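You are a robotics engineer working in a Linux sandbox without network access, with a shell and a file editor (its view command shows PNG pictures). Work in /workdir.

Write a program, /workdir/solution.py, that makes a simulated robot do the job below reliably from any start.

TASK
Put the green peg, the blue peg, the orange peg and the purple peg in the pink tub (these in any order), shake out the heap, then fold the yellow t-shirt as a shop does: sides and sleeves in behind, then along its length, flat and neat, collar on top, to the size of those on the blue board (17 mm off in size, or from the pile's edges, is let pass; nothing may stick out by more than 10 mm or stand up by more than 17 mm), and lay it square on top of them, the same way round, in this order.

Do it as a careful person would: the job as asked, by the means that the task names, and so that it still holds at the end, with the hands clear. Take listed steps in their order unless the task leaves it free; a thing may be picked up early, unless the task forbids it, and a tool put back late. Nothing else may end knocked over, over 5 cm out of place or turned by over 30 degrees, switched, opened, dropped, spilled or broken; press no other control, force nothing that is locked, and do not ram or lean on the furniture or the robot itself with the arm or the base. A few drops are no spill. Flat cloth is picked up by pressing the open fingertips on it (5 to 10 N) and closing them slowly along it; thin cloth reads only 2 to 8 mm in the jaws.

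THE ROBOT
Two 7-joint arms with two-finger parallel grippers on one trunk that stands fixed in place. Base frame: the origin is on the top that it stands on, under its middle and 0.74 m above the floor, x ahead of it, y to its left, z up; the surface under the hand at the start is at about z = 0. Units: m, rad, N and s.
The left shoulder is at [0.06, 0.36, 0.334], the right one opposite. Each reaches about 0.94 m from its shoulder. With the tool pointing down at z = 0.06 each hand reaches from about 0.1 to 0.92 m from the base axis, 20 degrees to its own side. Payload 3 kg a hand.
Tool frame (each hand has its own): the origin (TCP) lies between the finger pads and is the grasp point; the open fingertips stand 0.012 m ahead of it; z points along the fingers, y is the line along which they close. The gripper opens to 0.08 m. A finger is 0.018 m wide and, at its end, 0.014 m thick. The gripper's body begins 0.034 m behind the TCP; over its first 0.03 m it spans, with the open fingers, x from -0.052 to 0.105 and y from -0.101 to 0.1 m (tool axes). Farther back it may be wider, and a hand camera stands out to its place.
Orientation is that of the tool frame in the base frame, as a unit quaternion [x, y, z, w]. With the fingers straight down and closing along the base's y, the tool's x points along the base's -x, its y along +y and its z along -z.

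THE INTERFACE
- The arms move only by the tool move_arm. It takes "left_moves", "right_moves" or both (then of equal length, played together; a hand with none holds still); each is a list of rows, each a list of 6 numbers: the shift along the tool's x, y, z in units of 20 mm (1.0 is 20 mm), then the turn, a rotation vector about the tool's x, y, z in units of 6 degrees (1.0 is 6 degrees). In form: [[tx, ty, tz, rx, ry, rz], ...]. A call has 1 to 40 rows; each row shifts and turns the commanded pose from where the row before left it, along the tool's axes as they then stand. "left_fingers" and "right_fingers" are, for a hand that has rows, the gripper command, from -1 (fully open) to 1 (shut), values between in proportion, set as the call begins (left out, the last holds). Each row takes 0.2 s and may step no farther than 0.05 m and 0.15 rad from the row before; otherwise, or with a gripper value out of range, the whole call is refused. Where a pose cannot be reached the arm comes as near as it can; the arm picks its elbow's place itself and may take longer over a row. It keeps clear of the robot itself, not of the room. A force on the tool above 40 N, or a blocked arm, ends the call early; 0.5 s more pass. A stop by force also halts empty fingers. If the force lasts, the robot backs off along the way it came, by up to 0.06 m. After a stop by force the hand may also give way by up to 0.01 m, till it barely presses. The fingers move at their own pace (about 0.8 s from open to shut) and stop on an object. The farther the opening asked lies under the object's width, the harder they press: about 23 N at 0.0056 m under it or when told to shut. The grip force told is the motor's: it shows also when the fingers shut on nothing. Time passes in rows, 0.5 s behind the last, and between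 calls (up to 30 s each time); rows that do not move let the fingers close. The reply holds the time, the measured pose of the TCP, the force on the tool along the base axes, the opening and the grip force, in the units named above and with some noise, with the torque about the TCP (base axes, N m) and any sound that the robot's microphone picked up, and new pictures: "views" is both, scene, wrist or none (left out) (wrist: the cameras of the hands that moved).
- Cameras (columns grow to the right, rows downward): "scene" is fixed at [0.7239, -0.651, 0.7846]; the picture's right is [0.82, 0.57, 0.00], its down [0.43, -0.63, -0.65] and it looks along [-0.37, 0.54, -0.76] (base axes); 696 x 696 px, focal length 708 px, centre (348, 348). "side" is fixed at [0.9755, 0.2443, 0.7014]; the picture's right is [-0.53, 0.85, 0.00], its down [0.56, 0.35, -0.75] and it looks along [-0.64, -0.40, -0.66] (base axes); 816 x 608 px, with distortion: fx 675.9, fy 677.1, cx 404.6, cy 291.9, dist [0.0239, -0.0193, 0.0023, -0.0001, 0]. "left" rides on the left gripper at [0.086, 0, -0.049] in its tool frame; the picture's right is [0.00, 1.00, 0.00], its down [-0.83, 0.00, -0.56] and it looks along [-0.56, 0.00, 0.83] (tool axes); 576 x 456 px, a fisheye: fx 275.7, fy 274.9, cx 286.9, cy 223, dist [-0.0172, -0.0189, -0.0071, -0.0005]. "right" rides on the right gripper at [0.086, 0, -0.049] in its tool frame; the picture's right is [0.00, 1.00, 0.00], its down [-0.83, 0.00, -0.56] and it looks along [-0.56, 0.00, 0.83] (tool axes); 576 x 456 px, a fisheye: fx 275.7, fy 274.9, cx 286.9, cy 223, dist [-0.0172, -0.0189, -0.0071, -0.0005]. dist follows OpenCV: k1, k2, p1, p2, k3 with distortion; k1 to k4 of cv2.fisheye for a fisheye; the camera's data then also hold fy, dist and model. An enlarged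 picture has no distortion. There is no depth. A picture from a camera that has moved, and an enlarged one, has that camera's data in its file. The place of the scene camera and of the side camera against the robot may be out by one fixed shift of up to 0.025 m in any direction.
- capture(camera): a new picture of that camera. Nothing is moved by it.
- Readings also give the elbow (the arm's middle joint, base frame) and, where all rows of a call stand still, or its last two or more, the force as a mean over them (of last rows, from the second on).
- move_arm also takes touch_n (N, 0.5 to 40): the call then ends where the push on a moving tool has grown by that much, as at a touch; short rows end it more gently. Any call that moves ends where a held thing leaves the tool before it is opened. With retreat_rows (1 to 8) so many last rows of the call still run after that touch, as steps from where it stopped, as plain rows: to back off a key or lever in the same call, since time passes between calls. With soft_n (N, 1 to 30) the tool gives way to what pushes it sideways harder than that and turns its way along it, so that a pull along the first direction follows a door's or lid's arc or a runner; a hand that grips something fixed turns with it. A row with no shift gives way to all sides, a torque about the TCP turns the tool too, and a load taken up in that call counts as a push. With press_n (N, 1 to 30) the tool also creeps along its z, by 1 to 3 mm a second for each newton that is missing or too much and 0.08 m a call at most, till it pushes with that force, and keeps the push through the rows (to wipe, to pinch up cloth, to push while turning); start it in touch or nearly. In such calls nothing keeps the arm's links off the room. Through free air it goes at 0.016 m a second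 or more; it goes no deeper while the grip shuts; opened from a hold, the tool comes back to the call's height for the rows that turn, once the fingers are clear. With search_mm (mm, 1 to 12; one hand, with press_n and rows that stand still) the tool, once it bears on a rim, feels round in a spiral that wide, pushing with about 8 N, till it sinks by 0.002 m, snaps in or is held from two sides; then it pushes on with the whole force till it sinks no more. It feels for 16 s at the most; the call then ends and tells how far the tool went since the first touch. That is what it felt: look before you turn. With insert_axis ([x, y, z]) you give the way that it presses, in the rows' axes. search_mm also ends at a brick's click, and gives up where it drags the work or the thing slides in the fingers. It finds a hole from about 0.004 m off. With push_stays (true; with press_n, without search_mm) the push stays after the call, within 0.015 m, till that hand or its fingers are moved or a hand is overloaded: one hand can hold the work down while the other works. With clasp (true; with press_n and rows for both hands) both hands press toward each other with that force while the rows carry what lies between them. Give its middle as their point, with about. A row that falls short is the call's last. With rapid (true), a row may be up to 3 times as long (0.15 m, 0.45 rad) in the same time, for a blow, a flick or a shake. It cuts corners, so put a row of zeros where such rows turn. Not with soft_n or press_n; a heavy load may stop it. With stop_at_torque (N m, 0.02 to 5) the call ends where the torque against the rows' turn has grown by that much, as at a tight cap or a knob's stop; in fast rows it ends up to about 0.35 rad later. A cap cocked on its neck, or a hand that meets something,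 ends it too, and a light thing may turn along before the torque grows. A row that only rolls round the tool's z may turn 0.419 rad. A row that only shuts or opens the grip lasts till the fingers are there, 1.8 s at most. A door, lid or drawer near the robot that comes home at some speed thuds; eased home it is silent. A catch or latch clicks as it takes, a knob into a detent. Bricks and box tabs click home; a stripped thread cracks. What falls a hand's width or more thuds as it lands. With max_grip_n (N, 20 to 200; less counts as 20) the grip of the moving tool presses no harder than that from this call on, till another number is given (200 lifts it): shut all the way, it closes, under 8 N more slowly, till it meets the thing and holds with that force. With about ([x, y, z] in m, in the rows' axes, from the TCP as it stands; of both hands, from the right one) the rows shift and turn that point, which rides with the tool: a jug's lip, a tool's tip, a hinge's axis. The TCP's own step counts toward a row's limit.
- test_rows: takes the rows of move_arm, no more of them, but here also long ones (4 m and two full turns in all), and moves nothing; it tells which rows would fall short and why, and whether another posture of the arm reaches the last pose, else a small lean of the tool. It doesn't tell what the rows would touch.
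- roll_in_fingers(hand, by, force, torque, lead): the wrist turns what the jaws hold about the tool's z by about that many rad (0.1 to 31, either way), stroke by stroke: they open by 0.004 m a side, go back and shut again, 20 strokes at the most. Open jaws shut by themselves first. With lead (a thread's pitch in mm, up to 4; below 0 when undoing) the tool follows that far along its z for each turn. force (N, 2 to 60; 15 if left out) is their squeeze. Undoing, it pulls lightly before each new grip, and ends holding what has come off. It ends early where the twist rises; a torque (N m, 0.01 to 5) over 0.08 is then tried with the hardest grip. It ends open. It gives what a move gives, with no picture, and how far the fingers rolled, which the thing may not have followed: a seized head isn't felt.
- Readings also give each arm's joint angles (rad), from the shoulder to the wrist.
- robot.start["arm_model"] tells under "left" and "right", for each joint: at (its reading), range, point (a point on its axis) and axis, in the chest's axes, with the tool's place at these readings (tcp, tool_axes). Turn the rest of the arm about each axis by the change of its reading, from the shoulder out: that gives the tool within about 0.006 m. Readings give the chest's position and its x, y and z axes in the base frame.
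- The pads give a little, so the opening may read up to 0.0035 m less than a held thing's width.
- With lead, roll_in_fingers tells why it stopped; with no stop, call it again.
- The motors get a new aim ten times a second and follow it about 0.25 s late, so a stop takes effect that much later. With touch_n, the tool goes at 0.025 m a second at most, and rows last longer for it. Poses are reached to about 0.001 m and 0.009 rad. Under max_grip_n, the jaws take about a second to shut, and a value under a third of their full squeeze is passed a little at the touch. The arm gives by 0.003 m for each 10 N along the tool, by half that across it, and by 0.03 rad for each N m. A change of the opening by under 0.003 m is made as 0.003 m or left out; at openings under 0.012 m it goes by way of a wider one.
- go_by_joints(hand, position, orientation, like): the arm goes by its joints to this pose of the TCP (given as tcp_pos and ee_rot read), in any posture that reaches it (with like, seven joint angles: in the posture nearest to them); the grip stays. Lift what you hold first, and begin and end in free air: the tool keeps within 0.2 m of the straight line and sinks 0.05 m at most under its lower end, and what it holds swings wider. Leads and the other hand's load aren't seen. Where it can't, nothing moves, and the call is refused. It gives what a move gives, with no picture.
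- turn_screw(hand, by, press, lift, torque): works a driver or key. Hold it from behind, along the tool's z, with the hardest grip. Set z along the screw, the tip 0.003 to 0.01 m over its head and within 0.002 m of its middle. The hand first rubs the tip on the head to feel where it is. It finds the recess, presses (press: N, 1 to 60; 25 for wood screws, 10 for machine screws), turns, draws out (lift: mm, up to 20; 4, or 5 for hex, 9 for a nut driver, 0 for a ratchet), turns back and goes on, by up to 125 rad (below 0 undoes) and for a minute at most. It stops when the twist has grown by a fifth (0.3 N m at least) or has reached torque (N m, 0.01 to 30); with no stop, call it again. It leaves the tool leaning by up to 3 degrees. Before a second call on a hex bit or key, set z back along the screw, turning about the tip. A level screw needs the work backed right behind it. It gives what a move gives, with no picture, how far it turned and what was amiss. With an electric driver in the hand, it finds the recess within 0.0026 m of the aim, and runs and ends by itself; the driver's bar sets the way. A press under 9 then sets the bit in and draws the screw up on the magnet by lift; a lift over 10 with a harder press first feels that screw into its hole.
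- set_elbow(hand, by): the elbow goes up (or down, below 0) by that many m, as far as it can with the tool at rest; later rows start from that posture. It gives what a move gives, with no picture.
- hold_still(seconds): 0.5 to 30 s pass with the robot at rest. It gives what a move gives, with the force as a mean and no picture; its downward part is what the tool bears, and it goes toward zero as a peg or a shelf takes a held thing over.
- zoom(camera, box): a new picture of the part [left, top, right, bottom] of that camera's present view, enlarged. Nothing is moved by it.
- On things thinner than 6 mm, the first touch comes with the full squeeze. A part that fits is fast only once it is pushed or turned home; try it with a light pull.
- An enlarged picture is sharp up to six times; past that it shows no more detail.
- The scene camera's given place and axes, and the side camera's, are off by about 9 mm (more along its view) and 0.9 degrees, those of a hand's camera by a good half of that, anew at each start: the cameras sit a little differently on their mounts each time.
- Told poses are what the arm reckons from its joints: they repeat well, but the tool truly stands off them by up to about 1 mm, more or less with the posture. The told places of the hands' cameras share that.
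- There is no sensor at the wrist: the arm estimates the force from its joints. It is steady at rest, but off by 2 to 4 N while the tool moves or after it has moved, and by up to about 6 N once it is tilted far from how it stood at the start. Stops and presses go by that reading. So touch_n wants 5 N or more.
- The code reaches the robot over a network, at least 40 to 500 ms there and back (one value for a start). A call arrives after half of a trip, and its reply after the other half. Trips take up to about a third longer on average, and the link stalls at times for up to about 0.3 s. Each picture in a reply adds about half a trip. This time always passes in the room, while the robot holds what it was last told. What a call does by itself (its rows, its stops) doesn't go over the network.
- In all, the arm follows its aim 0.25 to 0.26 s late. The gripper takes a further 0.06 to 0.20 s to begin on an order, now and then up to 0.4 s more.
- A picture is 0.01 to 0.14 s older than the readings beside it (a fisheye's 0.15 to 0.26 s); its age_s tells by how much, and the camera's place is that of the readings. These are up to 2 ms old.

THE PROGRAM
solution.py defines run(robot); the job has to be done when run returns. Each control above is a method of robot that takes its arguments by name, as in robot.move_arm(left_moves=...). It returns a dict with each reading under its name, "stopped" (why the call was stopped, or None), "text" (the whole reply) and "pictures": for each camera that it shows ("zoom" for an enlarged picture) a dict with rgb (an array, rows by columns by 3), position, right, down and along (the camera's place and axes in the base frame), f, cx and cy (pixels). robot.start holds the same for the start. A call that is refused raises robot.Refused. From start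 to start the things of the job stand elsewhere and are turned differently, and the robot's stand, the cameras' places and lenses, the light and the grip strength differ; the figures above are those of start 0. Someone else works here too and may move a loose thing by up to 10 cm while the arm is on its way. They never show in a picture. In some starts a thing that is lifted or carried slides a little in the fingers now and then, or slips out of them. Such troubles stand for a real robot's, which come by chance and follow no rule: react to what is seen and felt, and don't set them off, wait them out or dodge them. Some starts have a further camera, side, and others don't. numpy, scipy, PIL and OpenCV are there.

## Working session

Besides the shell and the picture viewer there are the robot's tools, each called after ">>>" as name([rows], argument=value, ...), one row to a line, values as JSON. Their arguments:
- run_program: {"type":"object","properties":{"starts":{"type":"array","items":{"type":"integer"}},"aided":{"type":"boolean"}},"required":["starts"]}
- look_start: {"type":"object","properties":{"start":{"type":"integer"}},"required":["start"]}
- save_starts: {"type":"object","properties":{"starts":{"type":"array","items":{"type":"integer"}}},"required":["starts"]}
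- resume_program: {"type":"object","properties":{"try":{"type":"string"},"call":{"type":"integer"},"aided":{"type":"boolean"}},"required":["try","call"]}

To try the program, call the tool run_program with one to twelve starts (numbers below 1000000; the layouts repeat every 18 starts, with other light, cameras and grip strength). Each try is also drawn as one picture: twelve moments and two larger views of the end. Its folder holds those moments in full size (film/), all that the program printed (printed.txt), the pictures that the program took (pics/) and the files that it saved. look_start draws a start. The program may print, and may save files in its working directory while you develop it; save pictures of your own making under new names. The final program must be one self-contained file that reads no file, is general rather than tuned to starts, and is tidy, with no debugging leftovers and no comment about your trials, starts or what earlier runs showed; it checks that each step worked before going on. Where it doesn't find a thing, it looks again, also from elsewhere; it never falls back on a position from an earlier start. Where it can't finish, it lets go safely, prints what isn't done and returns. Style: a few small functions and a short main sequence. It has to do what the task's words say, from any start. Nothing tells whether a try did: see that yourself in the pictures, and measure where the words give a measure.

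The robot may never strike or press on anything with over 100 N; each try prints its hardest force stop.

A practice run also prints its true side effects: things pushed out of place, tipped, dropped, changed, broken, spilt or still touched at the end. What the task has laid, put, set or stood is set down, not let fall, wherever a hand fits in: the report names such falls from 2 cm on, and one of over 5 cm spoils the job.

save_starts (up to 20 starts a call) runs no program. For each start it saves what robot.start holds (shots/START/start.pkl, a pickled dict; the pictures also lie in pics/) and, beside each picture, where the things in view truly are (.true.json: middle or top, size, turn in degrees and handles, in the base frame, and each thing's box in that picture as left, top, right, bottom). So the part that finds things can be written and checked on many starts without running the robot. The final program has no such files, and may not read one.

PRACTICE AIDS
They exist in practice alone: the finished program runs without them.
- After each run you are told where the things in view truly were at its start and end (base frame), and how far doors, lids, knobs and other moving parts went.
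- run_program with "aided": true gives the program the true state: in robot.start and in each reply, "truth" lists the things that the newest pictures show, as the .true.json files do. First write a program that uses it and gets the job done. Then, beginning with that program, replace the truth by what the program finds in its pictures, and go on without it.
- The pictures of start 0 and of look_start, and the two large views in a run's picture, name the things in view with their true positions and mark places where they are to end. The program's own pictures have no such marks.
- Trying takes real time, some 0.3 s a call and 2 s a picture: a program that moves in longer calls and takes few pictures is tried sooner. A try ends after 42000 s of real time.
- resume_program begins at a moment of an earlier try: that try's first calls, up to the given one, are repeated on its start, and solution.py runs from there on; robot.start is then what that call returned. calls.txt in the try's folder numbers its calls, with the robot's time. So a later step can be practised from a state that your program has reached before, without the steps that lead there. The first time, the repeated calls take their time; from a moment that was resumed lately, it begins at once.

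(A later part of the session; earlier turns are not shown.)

```bash
cd /workdir; cat dev/r3.py; cat dev/mk.sh; cat dev/log.py; cat dev/x9.py
```

```text
def pats(work, spots, depth, opening=0.07, turn=0):
    pile = work.pile; ax = heading(np.array([pile.yaw, pile.yaw + 90])); z = pile.top + 0.012 + depth
    way = [pose_at(pile.middle + np.array([u, v]) @ ax, h, pile.yaw + turn) for u, v in spots for h in (0.112, z, z, 0.112)]
    plans = fitted(work.table, {'right': way}, {i + j: (0.3, 0.1, 2) for i in range(1, len(way), 4) for j in (0, 1)})
    ways = work.approach(plans, opening)
    work.arms.follow({h: [*w[1:], raised(w[-1], 0.16)] for h, w in ways.items()}, step=0.03)
def MAIN(robot):
    work, strip = restore(robot, '024_start270', 92, 94); arms = work.arms
    ways = grab(work, strip)
    DEV['snap'] = 1; arms.follow(part(ways, 5, 10), step=0.04); report(work, 'over')
    _lay(arms, part(ways, 10), 0.02)
    final(work); stereo(work)
    pats(work, [(0.095, -0.025), (0.095, 0.025), (0.065, 0.025), (0.065, -0.025), (0.02, 0), (-0.025, 0)], 0.006)
    stereo(work); final(work)
#!/bin/bash
# mk.sh [dev files...] : build solution.py
cd /workdir; cat src/p[0-9]_*.py > solution.py; for f in "$@"; do cat dev/$f.py >> solution.py; done; python3 -m py_compile solution.py && wc -l solution.py


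# ---- dev: logging
import os, sys, time, pickle, traceback
START = int(os.getcwd().split('start')[-1]) if 'start' in os.getcwd() else 0
LOG = open('log.txt', 'w'); T0 = time.time(); DEV = dict(n=0, shots=True)
def log(*a): print(*a, file=LOG, flush=True)
def stack_names(): return '/'.join([f.name for f in traceback.extract_stack() if f.filename == __file__ or 'solution' in f.filename][2:-2][-4:])
def shirt_truth(r):
    for t in r.get('truth') or []:
        if t['name'] == 'yellow t-shirt': return {k: v for k, v in t.items() if k not in ('name', 'box')}
def names_now(): return [f.name for f in traceback.extract_stack()]
class Spy:
    def __init__(s, robot): s.r, s.start, s.Refused = robot, robot.start, robot.Refused
    def __getattr__(s, name):
        def call(**k):
            DEV['n'] += 1; where = stack_names()
            if time.time() - T0 > DEV.get("limit", 7800) or DEV['n'] > 320: raise TimeoutError('watchdog')
            if DEV['shots'] and name == 'move_arm' and k.get('views') == 'none' and ('max_grip_n' in k and ('stack' in names_now() or 'fold_length' in names_now()) or DEV.pop('snap', 0)): k['views'] = 'both'
            try: r = getattr(s.r, name)(**k)
            except s.Refused as e: log(DEV['n'], name, where, 'REFUSED', e); raise
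            line = f"{DEV['n']} {name} {where} t={r.get('time')} real={time.time() - T0:.0f} {r.get('stopped') or ''}"
            for h in HANDS:
                if h + '_moves' in k and name == 'move_arm':
                    e = (Rotation.from_quat(r[h + '_ee_rot']) * DOWN.inv()).as_euler('ZYX', degrees=True).round().astype(int).tolist()
                    line += f" | {h[0]}{len(k.get(h + '_moves', []))} {r[h + '_tcp_pos']} {e} F{r[h + '_force']} g{r[h + '_finger_gap']} {r[h + '_grip_force']} el{np.round(r[h + '_joint angles'], 1).tolist()}"
                if name == 'go_by_joints' and h == k['hand']: line += f" {h} {r[h + '_tcp_pos']} {r[h + '_joint angles']}"
            log(line)
            extra = [l for l in r.get('text', '').split('\n') if l and l.split(':')[0].split('_')[-1] not in ('time', 'pos', 'rot', 'force', 'torque', 'gap', 'joint angles', 'elbow', 'chest position', 'chest axes', 'mean force') and 'joints allow' not in l]
            if extra: log('      ', extra)
            for t in r.get('truth') or []:
                if t['name'].startswith('folded') and t['centre'][2] > 0.03: DEV['pile'] = (t['centre'], t['yaw'])
                if 'centre' in t and 'yellow t' not in t['name']:
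                    was = DEV.setdefault('at', {}).setdefault(t['name'], t['centre'])
                    if norm(np.subtract(was, t['centre'])) > 0.003: log('      MOVED', t['name'], was, t['centre'], t.get('yaw'), t.get('tilt')); DEV['at'][t['name']] = t['centre']
            if r.get('pictures') and shirt_truth(r) and 'peg' not in where and 'survey' not in where:
                DEV['truth'] = shirt_truth(r); log('      SHIRT', DEV['truth'])
            return r
        return call
_look = Work.look
def look_saved(s, middle, *a, **k):
    v = _look(s, middle, *a, **k); t = DEV.get('truth') or {}
    pickle.dump((v.picture, v.hand, v.tool.as_quat(), s.eyes.error, s.eyes.table_colour, middle, t), open(f"look{DEV['n']:03d}.pkl", 'wb'))
    return v
Work.look = look_saved
_app = Work.approach
def plan_logged(s, plans, opening):
    seen = []; t = time.process_time()
    def gen():
        for p in plans: seen.append(p); yield p
    W = _app(s, gen(), opening); p = [p for p in seen if p.ways is W][0]
    log('   PLAN #%d lack %.3f cost %.0f cpu %.1f' % (len(seen), p.lack, p.cost, time.process_time() - t))
    for h in W: log('      ', h, [[*q[:3].round(3).tolist(), *q[3:].round().astype(int).tolist()] for q in W[h]])
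    return W
Work.approach = plan_logged
_next = next_step
def next_step(shirt, site, *a):
    step = _next(shirt, site, *a); log('   NEXT', step.__name__, 'yaw %.1f len %.3f' % (shirt.yaw, np.ptp(shirt.along)), 'middle', shirt.middle.round(3), 'front', shirt.front_up, site); return step
_pile = Pile.__init__
def pile_logged(s, *a):
    _pile(s, *a); log('   PILE', s.middle.round(4), s.size.round(4), round(float(s.yaw), 1), 'TRUE', DEV.get('pile'))
Pile.__init__ = pile_logged
_lay = lay_down
def lay_down(arms, ways, *a, **k):
    names = [f.name for f in traceback.extract_stack()]
    if DEV['shots'] and ('stack' in names or 'fold_length' in names):
        DEV['snap'] = 1; arms.follow(part(ways, 0, 3), step=0.04); ways = part(ways, 3); DEV['snap'] = 1
    return _lay(arms, ways, *a, **k)
_run = run
def run(robot):
    K.update(VARIANTS.get(START, {})); log(K)
    try: (MAIN or _run)(Spy(robot))
    except Exception as e:
        log(traceback.format_exc()); print('STOP', DEV['n'], repr(e), [f.name for f in traceback.extract_tb(e.__traceback__)][2:])
    print('calls', DEV['n'], 'real %.0f' % (time.time() - T0))
MAIN = None; VARIANTS = {}
VARIANTS = {270: dict(), 272: dict(p0=-33, twist=18), 274: dict(inset=0.015), 279: dict(inset=0.03), 283: dict(), 273: dict(p0=-40)}
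def stack(work, strip, site):
    arms, gap = work.arms, K["len_gap"]
    ways = work.approach(stack_plans(work.table, strip, see_pile(work)), gap)
    nip(arms, {"left": ways["left"][1].copy()}, gap, 0.004)
    arms.follow(part(ways, 2, 4))
    nip(arms, {"right": ways["right"][4].copy()}, gap, 0.004)
    for a, b in ((5, 8), (8, 11), (11, 13), (13, 15)):
        DEV['snap'] = 1; arms.follow(part(ways, a, b), step=0.04)
    DEV['snap'] = 1
    arms.follow({hand: [way[-3]] * 2 + [*np.linspace(way[-3], way[-2], 5), way[-2] + [0, 0, 0.03, 0, 0, 0], way[-1]] for hand, way in ways.items()}, opening=0.02)
    return work.pile.middle
def MAIN(robot):
    work = Work(robot); views, left_out = put_pegs_away(work); log('LEFT OUT', left_out)
    K['rounds'] = 8; f = fold_shirt(work, views); print(f); log(f)
    if 'folded and' in ''.join(f) or time.time() - T0 > 6300: return
    pile = work.pile; ax = heading(np.array([pile.yaw, pile.yaw + 90])); z = pile.top + 0.012 + 0.009
    for spots in (((0.095, -0.03), (0.095, 0.03)), ((0.06, 0.03), (0.06, -0.03))):
        way = [pose_at(pile.middle + np.array([u, v]) @ ax, h, pile.yaw) for u, v in spots for h in (0.125, z, z, 0.125)]
        plans = either_hand(work.table, way, {i: (0.3, 0.1, 2) for i in (1, 2, 5, 6)})
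        ways = work.approach(plans, 0.07); DEV['snap'] = 1
        work.arms.follow({h: [*w[1:], raised(w[-1], 0.16), raised(w[-1], 0.16)] for h, w in ways.items()}, step=0.03)
    work.look(pile.middle, 0.2, 0.42); work.go({})
```

```bash
cd /workdir; cat src/p1_core.py src/p2_eyes.py
```

```text
"""Put four pegs in a tub, shake out a t-shirt, fold it and lay it on a pile.

A pose is [x, y, z, yaw, pitch, roll] (m, degrees). With no pitch or roll the fingers point down and close along
yaw + 90, and the hand's camera looks toward yaw; a positive pitch raises the camera's side.
"""
import copy
import itertools
import re
from collections import namedtuple
from contextlib import suppress

import cv2
import numpy as np
from scipy import ndimage
from scipy.optimize import least_squares
from scipy.spatial.transform import Rotation

HANDS = ("left", "right")
SIDES = {"left": 1, "right": -1}
SHOULDER = {"left": np.array([0.06, 0.36, 0.334]), "right": np.array([0.06, -0.36, 0.334])}
WRIST_MIDDLE = {"left": -47, "right": 45}  # yaw, from the arm's bearing, in the middle of the last joint's range
PARK = {"left": np.array([0.3, 0.66, 0.32, 0, 0, 0]), "right": np.array([0.38, -0.58, 0.32, 15, 0, 0])}
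DOWN = Rotation.from_quat([0, 1, 0, 0])
LENS = np.array([0.086, 0, -0.049])
TRAVEL_Z = 0.15
FOLDED = 0.228  # the least distance of a wrist from its shoulder
# Spheres (x, y, z, radius; tool frame) that enclose a gripper and its wrist.
HAND_SPHERES = np.array([[0, y, -0.066, 0.04] for y in (-0.07, -0.025, 0.025, 0.07)]
                        + [[0, 0, z, 0.055] for z in (-0.13, -0.19, -0.25)]
                        + [[0, y, -0.01, 0.025] for y in (-0.025, 0.025)]
                        + [[0.08, 0, -0.06, 0.035], [-0.028, 0, -0.055, 0.03], [-0.058, 0, -0.13, 0.04]])
# The mast and the arms' bases as upright posts with round tops: x, y, height, radius.
POSTS = np.array([[0, 0, 0.05, 0.055], [0, 0, 0.9, 0.03]]
                 + [[0.06, y, *size] for y in (0.36, -0.36) for size in ((0.1, 0.108), (0.36, 0.075))])
# Points on the underside of a gripper's body, camera and fingers.
UNDERSIDE = np.array([[x, y, -0.034] for x in (-0.022, 0.022) for y in np.linspace(-0.101, 0.101, 11)]
                     + [[x, y, -0.06] for x in (-0.032, 0.032) for y in np.linspace(-0.101, 0.101, 5)]
                     + [[x, y, -0.034] for x in (-0.052, 0.05, 0.08, 0.105) for y in (-0.022, 0.022)]
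                     + [[x, y, 0.003] for x in (-0.009, 0.009) for y in (-0.028, 0, 0.028)])


class Trouble(Exception):
    """A step did not go as planned."""


class OutOfReach(Trouble):
    """An arm fell short of where it was sent."""


# ---------------------------------------------------------------- geometry

def heading(degrees):
    return np.stack([np.cos(np.radians(degrees)), np.sin(np.radians(degrees))], -1)


def bearing(vector):
    return np.degrees(np.arctan2(vector[..., 1], vector[..., 0]))


def wrap(degrees):
    return (degrees + 180) % 360 - 180


def near(yaw, other):
    """The same line as yaw, counted nearest to another bearing."""
    return other + wrap(2 * (yaw - other)) / 2


def norm(vectors):
    return np.linalg.norm(vectors, axis=-1)


def unit(vectors):
    return vectors / (norm(vectors)[..., None] + 1e-12)


def pose_at(xy, z, yaw=0.0, pitch=0.0, roll=0.0):
    return np.array([xy[0], xy[1], z, yaw, pitch, roll], float)


def raised(pose, z):
    return pose_at(pose, z, *pose[3:])


def rotation(poses):
    return Rotation.from_euler("ZYX", poses[..., 3:], degrees=True) * DOWN


def on_tool(poses, points):
    """Base coordinates of points that ride with the tool, for each pose."""
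    return poses[:, None, :3] + np.einsum("nij,kj->nki", rotation(poses).as_matrix(), points)


def wrist_turn(hand, poses):
    """How far the last joint stands from the middle of its range."""
    return poses[..., 3] - bearing(poses[..., :2] - SHOULDER[hand][:2]) - WRIST_MIDDLE[hand]


def unwound(hand, pose):
    """The same pose with its yaw counted within the last joint's range."""
    turn = wrist_turn(hand, pose)
    return pose + [0, 0, 0, wrap(turn) - turn, 0, 0]


def arm_joints(hand, poses):
    """With the elbow up: the wrist's centre and the elbow, from the shoulder, and the last joint's turn."""
    frames = rotation(poses).as_matrix()
    axis = frames[..., 2]
    flange = poses[:, :3] - 0.207 * axis - SHOULDER[hand]
    forearm = unit(flange * [1, 1, 0]) - [0, 0, 0.3]
    for _ in range(3):
        offset = unit(forearm - axis * np.sum(forearm * axis, 1, keepdims=True))
        wrist = flange - 0.088 * offset
        along = np.clip((norm(wrist) ** 2 - 0.0476) / (2 * norm(wrist)), -0.32, 0.32)[:, None]
        up = unit([0, 0, 1] - unit(wrist) * unit(wrist)[:, 2:])
        elbow = unit(wrist) * along + up * np.sqrt(0.3266 ** 2 - along ** 2)
        forearm = unit(wrist - elbow) + 0.1 * up
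    turn = -bearing(-np.einsum("ni,nij->nj", offset, frames)[:, :2] * [1, -1]) - WRIST_MIDDLE[hand]
    return wrist, elbow, wrist_turn(hand, poses) + wrap(turn - wrist_turn(hand, poses))


def reach_margin(hand, poses):
    """About how many metres the poses lie inside what the arm reaches."""
    wrist, _, turn = arm_joints(hand, poses)
    return np.min([norm(wrist) - FOLDED, 0.7 - norm(wrist), (155 - abs(turn)) / 500, (78 - abs(poses[:, 4])) / 100], 0)


def arm_spheres(hand, poses):
    """Centres and radii of spheres round the hand and the forearm."""
    wrist, elbow = arm_joints(hand, poses)[:2]
    forearm = SHOULDER[hand] + wrist[:, None] + np.linspace(0, 1, 5)[:, None] * (elbow - wrist)[:, None]
    return (np.concatenate([on_tool(poses, HAND_SPHERES[:, :3]), forearm], 1),
            np.concatenate([HAND_SPHERES[:, 3], [0.075] * 5]))


def arms_apart(paths):
    """The distance between the two arms at each step of their paths."""
    (left, left_radii), (right, right_radii) = (arm_spheres(hand, paths[hand]) for hand in HANDS)
    squares = norm(left)[..., None] ** 2 + norm(right)[:, None] ** 2 - 2 * left @ right.swapaxes(1, 2)
    return (np.sqrt(abs(squares)) - left_radii[:, None] - right_radii).min((1, 2))


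def body_margin(poses):
    """The distance of a gripper from the mast and from the arms' bases."""
    centres = on_tool(poses, HAND_SPHERES[:, :3])[:, :, None]
    offsets = centres - np.concatenate([np.broadcast_to(POSTS[:, :2], centres.shape[:2] + (len(POSTS), 2)),
                                        np.minimum(centres[..., 2:], POSTS[:, 2:3])], -1)
    return (norm(offsets) - POSTS[:, 3] - HAND_SPHERES[:, 3:]).min((1, 2))


def part(ways, first, last=None):
    return {hand: way[first:last] for hand, way in ways.items()}


def interpolate(waypoints, step=0.048, turn=0.145):
    """Rows for each hand from its first waypoint through the others, the hands keeping time."""
    rows = {hand: [] for hand in waypoints}
    for legs in zip(*(zip(way[:-1], way[1:]) for way in waypoints.values())):
        need = max(max(norm(b[:3] - a[:3]) / step, np.radians(np.hypot(*(b - a)[4:]) + abs(b[3] - a[3])) / turn)
                   for a, b in legs)
        for hand, (a, b) in zip(waypoints, legs):
            rows[hand] += list(np.linspace(a, b, max(1, int(np.ceil(need))) + 1)[1:])
    return {hand: np.array(path) for hand, path in rows.items()}


def swing(hand, start, end):
    """Waypoints through free air: up, round the shoulder, and down."""
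    a, b = (np.r_[norm(p[:2] - SHOULDER[hand][:2]), bearing(p[:2] - SHOULDER[hand][:2]), max(p[2], TRAVEL_Z), p[3:]]
            for p in (start, end))
    arc = [pose_at(SHOULDER[hand][:2] + p[0] * heading(p[1]), *p[2:]) for p in np.linspace(a, b, 3)]
    return [start] + arc + [end]


def camera_at(hand, position, yaw, pitch=22):
    """The pose that puts the hand's camera at a position."""
    pose = pose_at(position, position[2], yaw, pitch)
    pose[:3] -= rotation(pose).apply(LENS)
    return unwound(hand, pose)


# ---------------------------------------------------------------- moving

class Arms:
    """The robot's two arms; every move is checked before and after."""

    def __init__(self, robot):
        self.robot, self.state, self.table, self.closed = robot, robot.start, None, set()

    def pose(self, hand):
        angles = (Rotation.from_quat(self.state[hand + "_ee_rot"]) * DOWN.inv()).as_euler("ZYX", degrees=True)
        return unwound(hand, np.r_[self.state[hand + "_tcp_pos"], angles])

    def opening(self, hand):
        return self.state[hand + "_finger_gap"]

    def clear(self, paths):
        """Whether the arms stay apart, or come no closer than at the ends of their paths."""
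        count = len(next(iter(paths.values())))
        gaps = arms_apart({hand: np.vstack([self.pose(hand), paths.get(hand, [self.pose(hand)] * count)]) for hand in HANDS})
        return gaps.min() > min(0.013, gaps[0], gaps[-1]) - 0.003

    def rows(self, paths):
        """Paths of poses as the robot's rows."""
        rows = {}
        for hand, path in paths.items():
            poses = np.vstack([self.pose(hand), path])
            turns = rotation(poses)
            shifts = turns[:-1].inv().apply(np.diff(poses[:, :3], axis=0)) / 0.02
            rows[hand + "_moves"] = np.c_[shifts, (turns[:-1].inv() * turns[1:]).as_rotvec(True) / 6].tolist()
        return rows

    def holds(self, hand):
        return hand in self.closed and self.opening(hand) > 0.0006

    def route(self, waypoints, step=0.048):
        """Rows through waypoints; they rise over things, and bulge where an arm would fold too tightly."""
        paths = interpolate({hand: [self.pose(hand), *way] for hand, way in waypoints.items()}, step)
        for hand, path in paths.items():
            cramp = (FOLDED - norm(arm_joints(hand, path[:-1])[0])).clip(0) if len(path) > 1 else np.zeros(0)
            path[:-1, :2] += 1.2 * cramp[:, None] * unit(path[:-1, :2] - SHOULDER[hand][:2])
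            path[:, 2] -= self.table.headroom(path).clip(None, 0) if self.table else 0
        return interpolate({hand: [self.pose(hand), *path] for hand, path in paths.items()}, 0.049, 0.148)

    def shortfall(self, waypoints):
        """About how far the arms would fall short of waypoints; nothing moves."""
        for step in (0.048, 0.06, 0.08, 0.12, 0.3):
            paths = interpolate({hand: [self.pose(hand), *way] for hand, way in waypoints.items()}, step, 3 * step)
            if all(len(path) <= 40 for path in paths.values()):
                break
        text = self.robot.test_rows(**self.rows(part(paths, 0, 40)))["text"]
        return sum(0.004 * rows.count(",") + float(metres) + 0.1 * float(radians) for rows, metres, radians
                   in re.findall(r"short: row ([\d, ]+).*?by ([\d.]+) m and ([\d.]+) rad", text))

    def raise_elbows(self, hands):
        for hand in hands:
            sag = SHOULDER[hand][2] + arm_joints(hand, self.pose(hand)[None])[1][0, 2] - self.state[hand + "_elbow"][2]
            if sag > 0.035:
                self.state = self.robot.set_elbow(hand=hand, by=float(sag + 0.02))

    def twisted(self, hand):
        return (np.abs(self.state[hand + "_joint angles"])[[2, 4]] > [0.7, 1.2]).any()

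    def untwist(self, hand, goal):
        """Take a hand through free air by its joints, into the plain posture with the elbow up."""
        side, out = SIDES[hand], bearing(goal[:2] - SHOULDER[hand][:2])
        like = np.radians([-side * out, -17, 0, 137, 0, 57, side * (goal[3] - out)])
        with suppress(self.robot.Refused):
            self.state = self.robot.go_by_joints(hand=hand, position=goal[:3].tolist(), like=like.tolist(),
                                                 orientation=rotation(goal).as_quat().tolist())

    def play(self, paths, opening=None, views="none", **options):
        """Run rows of poses, past any that are just out of reach; raise Trouble where the arms don't get there."""
        if opening is not None:
            self.closed = self.closed | set(paths) if opening == 0 else self.closed - set(paths)
        for _ in range(6):
            count = len(next(iter(paths.values())))
            fingers = {hand + "_fingers": float(np.clip(1 - opening / 0.04, -1, 1)) for hand in paths if opening is not None}
            try:
                self.state = self.robot.move_arm(**self.rows(part(paths, 0, 40)), **fingers, **options,
                                                 views=views if count <= 40 else "none")
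            except self.robot.Refused as refusal:
                raise Trouble(f"a move was refused: {refusal}")
            if self.state["stopped"]:
                if "touch_n" in options or opening == 0:
                    return
                raise Trouble(f"a move was stopped: {self.state['stopped']}")
            done = min([int(row) for row in re.findall(r"as far as the arm can: row (\d+)", self.state["text"])] + [count, 40])
            miss = max(norm(self.pose(hand)[:3] - path[done - 1, :3]) for hand, path in paths.items())
            if done == count and miss < 0.012:
                return
            if done == count or miss > 0.03:
                break
            self.raise_elbows(paths)
            paths = interpolate({hand: [self.pose(hand), *path[done:]] for hand, path in paths.items()}, 0.0499, 0.149)
        raise OutOfReach("a place is out of reach")

    def follow(self, waypoints, step=0.048, **options):
        self.play(self.route(waypoints, step), **options)

    def shut(self, hands, **options):
        """Shut the fingers and wait for their grip."""
        for _ in range(3):
            self.play({hand: np.tile(self.pose(hand), (3, 1)) for hand in hands}, opening=0, **options)
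            if all(self.state[hand + "_grip_force"] > 6 for hand in hands):
                return

    def travel(self, goals, **options):
        """Take empty hands through free air, together or else one after the other."""
        ways = {hand: swing(hand, self.pose(hand), goal) for hand, goal in goals.items()}
        for waits in [None, *ways]:
            timed = {hand: way if waits is None else [way[0]] * 4 + way if hand == waits else way + [way[-1]] * 4
                     for hand, way in ways.items()}
            paths = self.route({hand: way[1:] + [way[-1]] for hand, way in timed.items()})
            if self.clear(paths):
                return self.play(paths, **options)
        if all(goal is PARK[hand] for hand, goal in goals.items()):
            raise Trouble("the arms are in each other's way")
        self.travel(PARK)
        paths = self.route({hand: swing(hand, self.pose(hand), goal)[1:] + [goal] for hand, goal in goals.items()})
        if not self.clear(paths):
            raise Trouble("the arms are in each other's way")
        self.play(paths, **options)


# ---------------------------------------------------------------- seeing

CELL = 0.002
# Each colour as a range of directions (degrees) and of distances from the table's own colour, in log chroma.
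COLOURS = {"table": (0, 360, 0, 0.17), "yellow": (80, 135, 0.2, 9), "green": (140, 195, 0.25, 9),
           "orange": (15, 78, 0.19, 9), "blue": (195, 255, 0.6, 9), "purple": (258, 310, 0.3, 9),
           "pink": (262, 325, 0.24, 0.8), "board": (200, 240, 0.56, 0.9), "white": (205, 250, 0.3, 0.55)}


class View:
    """One picture from a hand's camera."""

    def __init__(self, eyes, hand, picture, tool):
        self.eyes, self.hand, self.picture, self.tool = eyes, hand, picture, tool
        light = np.log(cv2.GaussianBlur(picture["rgb"].astype("f4"), (0, 0), 0.7) + 8)
        self.grey, chroma = light.mean(2), -np.diff(light, axis=2)
        if hand not in eyes.table_colour:
            wood = chroma[(chroma.min(2) > 0.12) & (np.ptp(chroma, axis=2) < 0.3)]
            eyes.table_colour[hand] = np.median(wood, 0)
        self.chroma, self.sampled = (chroma - eyes.table_colour[hand]).astype("f4"), None

    def mount(self, error=None):
        """The camera's place and axes, put right by the error of its mount."""
        error = self.eyes.error[self.hand] if error is None else error
        axes = np.array([self.picture[name] for name in ("right", "down", "along")])
        return (self.picture["position"] + self.tool.apply(error[:3]),
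                Rotation.from_rotvec(self.tool.apply(error[3:])).apply(axes))

    def pixels(self, points):
        """Where points show in the picture; far outside it where the fingers hide them."""
        position, axes = self.mount()
        x, y, z = np.moveaxis((points - position) @ axes.T, -1, 0)
        scale, picture = 1 / np.maximum(z, 1e-3), self.picture
        if "dist" in picture:
            angle = np.arctan2(np.hypot(x, y), z)
            scale = angle * np.polyval([*picture["dist"][::-1], 1], angle ** 2) / (np.hypot(x, y) + 1e-9)
        pixels = np.stack([picture["cx"] + picture["f"] * scale * x,
                           picture["cy"] + picture.get("fy", picture["f"]) * scale * y], -1)
        return np.where(((y < 0.27 * z) & (z > 0.55 * np.hypot(x, y)))[..., None], pixels, -99).astype("f4")

    def sample(self, layer, grid, z):
        """A layer of the picture as it falls on a grid of places at one height; NaN where unseen."""
        pixels = self.pixels(np.dstack([grid, np.full(grid.shape[:2], z)]))
        return cv2.remap(layer, pixels, None, cv2.INTER_LINEAR, borderValue=(np.nan,) * 4)

    def shows(self, grid, z, *colours):
        """1 where one of the colours shows on the grid, 0 where none does, NaN where unseen."""
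        key = grid.shape, *grid[0, :2].ravel(), z, *self.eyes.error[self.hand]
        if not self.sampled or self.sampled[0] != key:
            chroma = self.sample(self.chroma, grid, z)
            self.sampled = key, bearing(chroma) % 360, norm(chroma)
        _, hue, strength = self.sampled
        found = [(hue >= a) & (hue <= b) & (strength >= low) & (strength < high)
                 for a, b, low, high in map(COLOURS.get, colours)]
        return np.where(np.isnan(strength), np.nan, np.any(found, 0))


def grid_about(middle, half, yaw=0.0, cell=CELL):
    """Places on the table round a point; rows run along yaw, columns to its left."""
    along, across = (np.arange(-round(h / cell), round(h / cell) + 1) * cell for h in np.broadcast_to(half, 2))
    return np.asarray(middle) + along[:, None, None] * heading(yaw) + across[None, :, None] * heading(yaw + 90)


TABLE = grid_about([0.5, 0], [0.62, 1.0], cell=0.003)


def disc(radius):
    return cv2.getStructuringElement(cv2.MORPH_ELLIPSE, (2 * radius + 1,) * 2)


def opened(mask, radius):
    return cv2.morphologyEx(mask.astype("u1"), cv2.MORPH_OPEN, disc(radius)) > 0


def closed(mask, radius):
    return cv2.morphologyEx(mask.astype("u1"), cv2.MORPH_CLOSE, disc(radius)) > 0


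def blobs(mask, least=1):
    """The connected parts of a mask with at least so many cells, the largest first."""
    count, labels, stats, _ = cv2.connectedComponentsWithStats(mask.astype("u1"))
    return [labels == i for i in sorted(range(1, count), key=lambda i: -stats[i, 4]) if stats[i, 4] >= least]


def box_round(points):
    """The smallest rectangle round points: middle, (length, width), and the bearing of its length."""
    middle, size, yaw = cv2.minAreaRect(points.astype("f4"))
    return np.array(middle), np.array(sorted(size)[::-1]), yaw if size[0] >= size[1] else yaw + 90


class Eyes:
    """The two hand cameras."""

    def __init__(self):
        self.error = {hand: np.zeros(6) for hand in HANDS}
        self.table_colour = {}

    def view(self, state, hand, name=None):
        return View(self, hand, state["pictures"][name or hand], Rotation.from_quat(state[hand + "_ee_rot"]))

    def calibrate(self, sightings):
        """Find the mounts' errors from (view, name, place) sightings of pegs that lie still."""
        rays = []
        for view, name, place in sightings:
            position, axes = view.mount()
            rays.append(axes @ (np.r_[place, PEG_Z] - position))
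        names = np.array([name for _, name, _ in sightings])

        def misses(values):
            errors, places = dict(zip(HANDS, values.reshape(2, 6) * MOUNT_PLAY)), []
            for (view, _, _), ray in zip(sightings, rays):
                position, axes = view.mount(errors[view.hand])
                way = ray @ axes
                places.append(position[:2] + way[:2] * (PEG_Z - position[2]) / way[2])
            places, weights = np.array(places), 1 / (0.0005 + 0.003 * norm(np.array(rays)))
            for name in set(names):
                places[names == name] -= np.average(places[names == name], 0, weights[names == name] ** 2)
            return np.r_[(places * weights[:, None]).ravel(), values]

        self.error = dict(zip(HANDS, least_squares(misses, np.zeros(12), loss="soft_l1").x.reshape(2, 6) * MOUNT_PLAY))


PEG_Z = 0.013
MOUNT_PLAY = np.array([0.004] * 3 + [0.007] * 3)


def pegs_in(view, colour, grid):
    """Middle and bearing of all that looks like a peg of that colour on the bare table."""
    seen, table, found = view.shows(grid, PEG_Z, colour), view.shows(grid, PEG_Z, "table") == 1, []
    glare = view.shows(grid, PEG_Z, "yellow" if colour == "orange" else colour)
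    cell = norm(grid[1, 0] - grid[0, 0])
    for blob in blobs(closed(seen + glare > 0, 1), 0.0005 / cell ** 2):
        middle, (length, width), _ = box_round(grid[blob])
        rim = (cv2.dilate(blob.astype("u1"), disc(round(0.012 / cell))) > 0) & ~blob
        shaped = 0.052 < length < 0.095 and 0.011 < width < 0.048
        if shaped and seen[blob].mean() > 0.15 and table[rim].mean() > 0.35 and not np.isnan(seen[rim]).any():
            found.append((grid[blob].mean(0), bearing(np.linalg.eigh(np.cov(grid[blob].T))[1][:, 1])))
    return found
```

```bash
cd /workdir; cat src/p3_things.py src/p4_work.py src/p5_pegs.py
```

```text
# ---------------------------------------------------------------- the things on the table

def covered(views, grid, z, *colours):
    """The cells where some view shows one of the colours."""
    return np.any([opened(view.shows(grid, z, *colours) == 1, 1) for view in views], 0)


def agreed(views, grid, heights, *colours):
    """The cells that are seen, and where no view shows anything but these colours at any of the heights."""
    seen = np.array([view.shows(grid, z, *colours) for view in views for z in heights])
    return (seen == 1).any(0) & (seen != 0).all(0)


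def inside(grid, middle, size, yaw):
    return (abs((grid - middle) @ heading(np.array([yaw, yaw + 90])).T) < np.asarray(size) / 2).all(-1)


def hull(mask):
    return cv2.fillConvexPoly(np.zeros(mask.shape, "u1"), cv2.convexHull(cv2.findNonZero(mask.astype("u1"))), 1) > 0


class Table:
    """Where cloth may lie, and how high things stand."""

    def __init__(self, views, pile=None):
        seen = np.array([view.shows(TABLE, 0, "table", "yellow") for view in views])
        top = inside(TABLE, *box_round(TABLE[blobs(opened((seen == 1).sum(0) > 0.4 * (seen >= 0).sum(0), 4))[0]]))
        bare = closed(covered(views, TABLE, 0, "table", "yellow") & top, 5)
        tall = opened(~bare & ~covered(views, TABLE, 0.045, "table", "yellow") & top, 6)
        self.room = (ndimage.distance_transform_edt(bare) - ndimage.distance_transform_edt(~bare)) * 0.003
        self.height = np.zeros(bare.shape)
        if pile:
            tall &= ~inside(TABLE, pile.middle, pile.size + 0.07, pile.yaw)
            self.add(inside(TABLE, pile.middle, pile.size + 0.03, pile.yaw), 0.008)
            self.add(inside(TABLE, pile.middle, pile.size, pile.yaw), pile.top)
        self.add(cv2.dilate(tall.astype("u1"), disc(2)) > 0, 0.062)

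    def add(self, mask, top):
        """Enter a thing of some height, with a steep slope round it."""
        if mask.any():
            self.height = np.maximum(self.height, top - 0.009 * ndimage.distance_transform_edt(~mask))

    @staticmethod
    def read(layer, points):
        return ndimage.map_coordinates(layer, np.moveaxis(points[..., :2] - TABLE[0, 0], -1, 0) / 0.003, order=1, mode="nearest")

    def headroom(self, poses):
        """How far a gripper stays over what is under it."""
        points = on_tool(poses, UNDERSIDE)
        return (points[..., 2] - self.read(self.height, points)).min(1)


def find_tub(views, grid=TABLE):
    """The tub's middle and the bearing of a side."""
    for blob in blobs(opened(closed(covered(views, grid, 0.03, "pink"), 2), 4), 500)[:1]:
        near = grid_about(grid[blob].mean(0), 0.13)
        layers = [view.shows(near, z, "pink") for view in views for z in (0.012, 0.052)]
        outlines = [blobs(opened(closed(layer == 1, 2), 3), 1500)[:1]
                    for layer in layers if not np.isnan(layer[norm(near - near[65, 65]) < 0.08]).any()]
        outlines = [hull(found[0]) for found in outlines if found]
        if outlines:
            body = np.mean(outlines, 0) > 0.8
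            if body.any():
                middle, size, yaw = box_round(near[body])
                if 0.085 < size[1] and size[0] < 0.135:
                    return middle, yaw
    return None


class Pile:
    """The folded shirts: middle, size (length, width), top, and the bearing from collar to fold."""

    top = 0.052

    def __init__(self, views, before=None):
        boards = [box_round(TABLE[blob]) for blob in blobs(closed(covered(views, TABLE, 0.008, "board"), 5), 300)]
        boards = [board for board in boards if 0.22 < board[1][0] < 0.32 and 0.18 < board[1][1] < 0.27]
        if not boards and not before:
            raise Trouble("the blue board isn't in sight")
        middle, size, yaw = boards[0] if boards else (before.middle, before.size + 0.025, before.yaw)
        grid = grid_about(middle, size / 2 + 0.01, yaw)
        views = [view for view in views if not np.isnan(view.shows(grid, 0.04, "table")).any()]
        if not views:
            raise Trouble("the pile isn't in full view")
        view = min(views, key=lambda view: norm(view.mount()[0][:2] - middle))
        shirts = blobs(opened(view.shows(grid, 0.04, "table", "board") == 0, 5))[0]
        spread = grid[shirts] @ heading(np.array([yaw, yaw + 90])).T
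        low, high = np.percentile(spread, [0.3, 99.7], 0)
        self.middle, self.size = (low + high) / 2 @ heading(np.array([yaw, yaw + 90])), high - low
        face = view.sample(view.grey, grid_about(self.middle, self.size / 2 * [0.8, 0.6], yaw), 0.048)
        seams = np.nan_to_num(cv2.GaussianBlur(face, (0, 0), 1) - cv2.GaussianBlur(face, (0, 0), 4)) ** 2
        first, last = seams[:len(seams) // 3].mean(), seams[-len(seams) // 3:].mean()
        self.yaw = wrap(near(yaw, before.yaw) if before else yaw if first > last else yaw + 180)
        # The outline leaves out the collar's points and the rounding of the sides.
        self.middle, self.size = self.middle - 0.0055 * heading(self.yaw), self.size + [0.012, 0.008]


# ---------------------------------------------------------------- the workplace

Plan = namedtuple("Plan", "ways lack cost")
SURVEY = [{"left": ((0.36, 0.22, 0.70), 0, 18), "right": ((0.36, -0.30, 0.70), 0, 18)},
          {"left": ((0.42, 0.52, 0.50), 20, 22), "right": ((0.46, 0.00, 0.36), 30, 15)},
          {"left": ((0.46, 0.02, 0.36), -30, 15), "right": ((0.33, -0.46, 0.45), -20, 22)},
          {"left": ((0.62, 0.12, 0.42), -180, 20), "right": ((0.46, -0.50, 0.42), 90, 18)},
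          {"left": ((0.44, 0.40, 0.45), -90, 12), "right": ((0.66, -0.16, 0.42), 180, 20)}]


def margins(table, paths):
    """For each step of the hands' paths, how far it is from each thing that limits it."""
    limits = [(arms_apart(paths) - 0.008) / 3] if len(paths) == 2 else []
    for hand, poses in paths.items():
        limits += [reach_margin(hand, poses), body_margin(poses), table.headroom(poses)]
    return np.stack(limits, -1)


def tilted(table, ways, grasps, spare):
    """Tilt the waypoints as little and as smoothly as lets the arms reach them and keep clear.

    Grasps tells, by waypoint, how firmly its yaw, pitch and roll are held."""
    poses = np.stack(list(ways.values()), 1)
    count, size = len(poses), 3 * len(ways)
    blend = np.array([np.interp(np.arange(0, count - 0.9, 0.5), range(count), row) for row in np.eye(count)]).T
    samples = np.einsum("sn,nhk->shk", blend, poses)
    held = np.tile([0.06, 0.025, 0.025], (count, len(ways)))
    for index, firmness in grasps.items():
        held[index] = np.ravel([np.broadcast_to(value, len(ways)) for value in firmness], "F")
    smooth = np.diff(np.eye(count), axis=0) * 0.004 / (0.015 + norm(np.diff(poses[:, 0, :3], axis=0)))[:, None]
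    stiffness = np.vstack([np.diag(held.ravel()), np.kron(smooth, np.eye(size))])

    def lacks(tilts, probes=np.zeros((1, size))):
        probed = np.tile(samples, (len(probes), 1, 1))
        probed[..., 3:] += (blend @ tilts.reshape(count, size) + probes[:, None]).reshape(len(probed), -1, 3)
        return 1000 * (spare - margins(table, dict(zip(ways, probed.swapaxes(0, 1))))).clip(0).reshape(len(probes), len(blend), -1)

    def slopes(tilts):
        probed = lacks(tilts, 0.2 * np.eye(size + 1, size))
        return np.vstack([np.einsum("vsk,sn->sknv", (probed[:-1] - probed[-1]) / 0.2, blend).reshape(-1, tilts.size), stiffness])

    fit = least_squares(lambda tilts: np.r_[lacks(tilts).ravel(), stiffness @ tilts], np.zeros(count * size), slopes,
                        x_scale=15, ftol=1e-3, max_nfev=60)
    poses[..., 3:] += fit.x.reshape(count, -1, 3)
    return Plan(dict(zip(ways, poses.swapaxes(0, 1))), max(lacks(fit.x).max() / 1000 - spare, 0), fit.cost)


def fitted(table, ways, grasps, spare=0.005):
    """Plans, the best first, for either way round of each hand on waypoints that fix only the line of closing."""
    turned = {}
    for hand, way in ways.items():
        both = [np.array(way), np.array(way) * [1, 1, 1, 1, -1, -1] + [0, 0, 0, 180, 0, 0]]
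        both = [way - [0, 0, 0, 360 * np.round(wrist_turn(hand, way).mean() / 360), 0, 0] for way in both]
        turns = [abs(wrist_turn(hand, way)).max() for way in both]
        turned[hand] = [both[i] for i in np.argsort(turns) if turns[i] <= max(175, min(turns))]
    plans = [tilted(table, dict(zip(ways, choice)), grasps, spare) for choice in itertools.product(*turned.values())]
    return sorted(plans, key=lambda plan: round(plan.cost))


def either_hand(table, way, grasps):
    """Plans for one hand or the other, the one with the most to spare first."""
    return sorted((plan for hand in HANDS for plan in fitted(table, {hand: way}, grasps)), key=lambda plan: (
        round(plan.cost), -min(reach_margin(hand, poses).min() for hand, poses in plan.ways.items())))


class Work:
    """The arms, the cameras, and what is known of the table."""

    def __init__(self, robot):
        self.robot, self.arms, self.eyes, self.pile = robot, Arms(robot), Eyes(), None

    @property
    def table(self):
        return self.arms.table

    def survey(self, stations):
        """Pictures from both hands at each station."""
        views = []
        for station in stations:
            self.arms.travel({hand: camera_at(hand, *place) for hand, place in station.items()}, views="wrist")
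            views += [self.eyes.view(self.arms.state, hand) for hand in HANDS]
        return views

    def go(self, goals, **options):
        """Take these hands to their goals, and the other one out of the way."""
        arms = self.arms
        try:
            arms.travel({**PARK, **goals}, **options)
        except OutOfReach:
            for hand in HANDS:
                with suppress(OutOfReach):
                    arms.follow({hand: [raised(arms.pose(hand), max(arms.pose(hand)[2], 0.25))]})
                if arms.pose(hand)[2] > 0.2:
                    arms.untwist(hand, PARK[hand])
            arms.travel({**PARK, **goals}, **options)

    def look(self, middle, half=0.3, z=0.5):
        """An enlarged picture from over a place."""
        stands = [(hand, camera_at(hand, np.r_[middle + 0.03 * heading(yaw), z], yaw))
                  for hand in sorted(HANDS, key=lambda hand: abs(norm(middle - SHOULDER[hand][:2]) - 0.45))
                  for yaw in bearing(middle - SHOULDER[hand][:2]) + np.array([0, -30, 30, -60, 60, -90, 90])]
        hand, pose = max(stands, key=lambda stand: margins(self.table, {
            hand: pose[None] for hand, pose in [*PARK.items(), stand]}).min().clip(None, 0.02))
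        self.go({hand: pose}, views="wrist")
        view = self.eyes.view(self.arms.state, hand)
        rim = view.pixels(np.c_[middle + half * heading(np.arange(0, 360, 15)), np.zeros(24)])
        rim = rim[rim[:, 0] > -99].clip(0, view.grey.shape[::-1])
        box = [*np.floor(rim.min(0)).astype(int).tolist(), *np.ceil(rim.max(0)).astype(int).tolist()]
        view = View(self.eyes, hand, self.robot.zoom(camera=hand, box=box)["pictures"]["zoom"], view.tool)
        for hand in filter(self.arms.twisted, HANDS):
            self.arms.untwist(hand, PARK[hand])
        return view

    def let_go(self):
        """Set what the hands hold down on a free place near by, open them, and raise them."""
        arms = self.arms
        held = {hand: arms.pose(hand) for hand in HANDS if arms.holds(hand)}
        with suppress(Trouble):
            if held and self.table and min(pose[2] for pose in held.values()) > 0.035:
                middle, free = np.mean(list(held.values()), 0), TABLE[self.table.room > 0.7 * self.table.room.max()]
                shift, z = free[np.argmin(norm(free - middle[:2]))] - middle[:2], max(middle[2], TRAVEL_Z)
                over = {hand: pose_at(pose[:2] + shift, z, *pose[3:]) for hand, pose in held.items()}
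                arms.follow({hand: [raised(held[hand], z), pose, raised(pose, 0.05)] for hand, pose in over.items()})
                arms.follow({hand: [raised(pose, 0.021)] for hand, pose in over.items()}, touch_n=8)
        for hand in held:
            with suppress(Trouble):
                arms.follow({hand: [arms.pose(hand)] * 3}, opening=0.035)
        for hand in HANDS:
            with suppress(Trouble):
                if arms.pose(hand)[2] < TRAVEL_Z - 0.01:
                    arms.follow({hand: [raised(arms.pose(hand), TRAVEL_Z)]})

    def ready(self, plan, opening):
        """Go to a plan's beginning; gives how far the arms would fall short from there."""
        try:
            self.go({hand: way[0] for hand, way in plan.ways.items()}, opening=opening)
        except Trouble:
            return 1
        self.arms.raise_elbows(plan.ways)
        return self.arms.shortfall(plan.ways)

    def approach(self, plans, opening):
        """Go to the beginning of the first plan that has room and is in reach, else of the nearest miss; gives its ways."""
        tight, tried = [], []
        for plan in plans:
            if plan.lack > 0.002:
                tight.append(plan)
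            elif len(tried) < 4:
                tried.append((self.ready(plan, opening), plan))
                if tried[-1][0] < 0.004:
                    return plan.ways
        for plan in sorted((plan for plan in tight if plan.lack < 0.025), key=lambda plan: plan.lack)[:3]:
            tried.append((self.ready(plan, opening), plan))
            if tried[-1][0] < 0.004:
                return plan.ways
        shortfall, plan = min(tried, key=lambda entry: entry[0], default=(1, None))
        if shortfall > 0.03 or plan is not tried[-1][1] and self.ready(plan, opening) > 0.03:
            raise Trouble("there is no room for the hands")
        return plan.ways


# ---------------------------------------------------------------- the pegs

PEGS = ("green", "blue", "orange", "purple")


def sightings_of(views, colour):
    """The sightings (view, middle, bearing) of a peg at the place that most views agree on."""
    found = [(view, *peg) for view in views for peg in pegs_in(view, colour, TABLE)]
    groups = [[other for other in found if norm(other[1] - one[1]) < 0.03] for one in reversed(found)]
    return max(groups, key=len, default=[])


def loose_pegs(views):
    """Middle and bearing of each peg on the table, from the nearest view."""
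    seen = {colour: sightings_of(views, colour) for colour in PEGS}
    return {colour: min(found, key=lambda s: norm(s[0].mount()[0][:2] - s[1]))[1:] for colour, found in seen.items() if found}


def peg_way(work, peg, tub, slot):
    """The hand that does it best, and its way: over the peg, at it, up, high over the tub, and just over it."""
    (middle, along), (centre, side) = peg, tub
    across = side + 45 + 90 * (slot // 2)
    place, plans = centre + heading(across) * (0.016, -0.016)[slot % 2], []
    for yaw in sorted(along + (across - 90 - along) % 180 - np.array([0, 180]), key=lambda yaw: abs(yaw - along)):
        way = [pose_at(middle, z, along) for z in (0.09, 0.018, 0.11)] + [pose_at(place, z, yaw) for z in (0.26, 0.078)]
        plans += either_hand(work.table, way, {0: (2, 0.04, 0.05), 1: (2, 0.04, 0.1), 4: (2, 0.04, 0.2)})
        if plans[0].cost < 0.5:
            break
    (hand, way), = min(plans, key=lambda plan: round(plan.cost)).ways.items()
    way[1, 2] += 0.025 * abs(np.sin(np.radians(way[1, 5])))
    return hand, way


def close_look(view, colour, peg):
    """Where a peg lies in a view from close by; glare may leave only its shape to go by."""
    found = pegs_in(view, colour, grid_about(peg[0], 0.17))
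    if not found and not np.nanmean(view.shows(grid_about(peg[0], [0.028, 0.006], peg[1]), PEG_Z, "table")) < 0.5:
        raise Trouble(f"the {colour} peg has gone from its place")
    return found[0] if found else peg


def take_peg(work, colour, peg, tub, slot):
    """Look at a peg from close by and pick it up; gives the hand and its way."""
    arms = work.arms
    for _ in range(3):
        hand, way = peg_way(work, peg, tub, slot)
        work.go({hand: way[0]}, opening=0.04, views="wrist")
        seen = close_look(work.eyes.view(arms.state, hand), colour, peg)
        shift, turn, peg = seen[0] - peg[0], near(seen[1], peg[1]) - peg[1], seen
        if norm(shift) < 0.012 and abs(turn) < 15:
            break
    else:
        raise Trouble(f"the {colour} peg doesn't lie still")
    way[:3] += [*shift, 0, turn, 0, 0]
    arms.follow({hand: [way[0], raised(way[1], 0.04)]})
    arms.follow({hand: [way[1]]}, touch_n=10)
    if arms.pose(hand)[2] > way[1, 2] + 0.006:
        raise Trouble(f"something is in the way of the {colour} peg")
    arms.shut([hand])
    if not 0.012 < arms.opening(hand) < 0.024:
        raise Trouble(f"the {colour} peg isn't in the fingers")
    return hand, way


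def tub_under(work, hand, way, tub):
    """Follow a way to over the tub and look at it, from higher up if it isn't there."""
    for lead in (way, [raised(way[-1], 0.45)]):
        work.arms.follow({hand: [*lead, lead[-1]]}, views="wrist")
        seen = find_tub([work.eyes.view(work.arms.state, hand)], grid_about(tub[0], 0.25))
        if seen:
            return seen[0], tub[1] + wrap(4 * (seen[1] - tub[1])) / 4
    raise Trouble("the tub has gone from its place")


def put_peg(work, colour, peg, tub, slot):
    """Move one peg into the tub; gives where the tub was seen."""
    arms = work.arms
    hand, way = take_peg(work, colour, peg, tub, slot)
    seen = tub_under(work, hand, way[2:4], tub)
    over = way[4] + [*(seen[0] - tub[0]), 0, seen[1] - tub[1], 0, 0]
    work.table.add(inside(TABLE, seen[0], 0.12, seen[1]), 0.057)
    arms.follow({hand: [raised(over, 0.12), over]})
    if arms.opening(hand) < 0.012:
        raise Trouble(f"the {colour} peg has slipped out")
    arms.play(interpolate({hand: [arms.pose(hand), raised(over, (0.03, 0.042)[slot // 2])]}), touch_n=8)
    if arms.pose(hand)[2] > 0.06:
        raise Trouble("the tub has gone from its place")
    arms.play(interpolate({hand: [arms.pose(hand)] * 5 + [raised(over, 0.12)]}), opening=arms.opening(hand) + 0.008)
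    return seen


def put_pegs_away(work):
    """Put the pegs in the tub; gives the last views of the table, and the pegs that are not in."""
    views = work.survey(SURVEY)
    work.eyes.calibrate([(view, colour, middle) for colour in PEGS for view, middle, _ in sightings_of(views, colour)])
    placed, loose, order = set(), loose_pegs(views), list(PEGS)
    for _ in range(7):
        work.arms.table, tub = Table(views), find_tub(views)
        for colour in [colour for colour in order if colour in loose and tub]:
            try:
                tub = put_peg(work, colour, loose[colour], tub, len(placed))
                placed.add(colour)
            except Trouble as trouble:
                print(f"Looking again: {trouble}.")
                order.sort(key=colour.__eq__)
                work.let_go()
                break
        views = work.survey(SURVEY[2::-1] if len(placed) == len(PEGS) else SURVEY[::-1])
        loose = loose_pegs(views)
        placed -= set(loose)
        if not loose and tub:
            break
    return views, [colour for colour in PEGS if colour not in placed]
```

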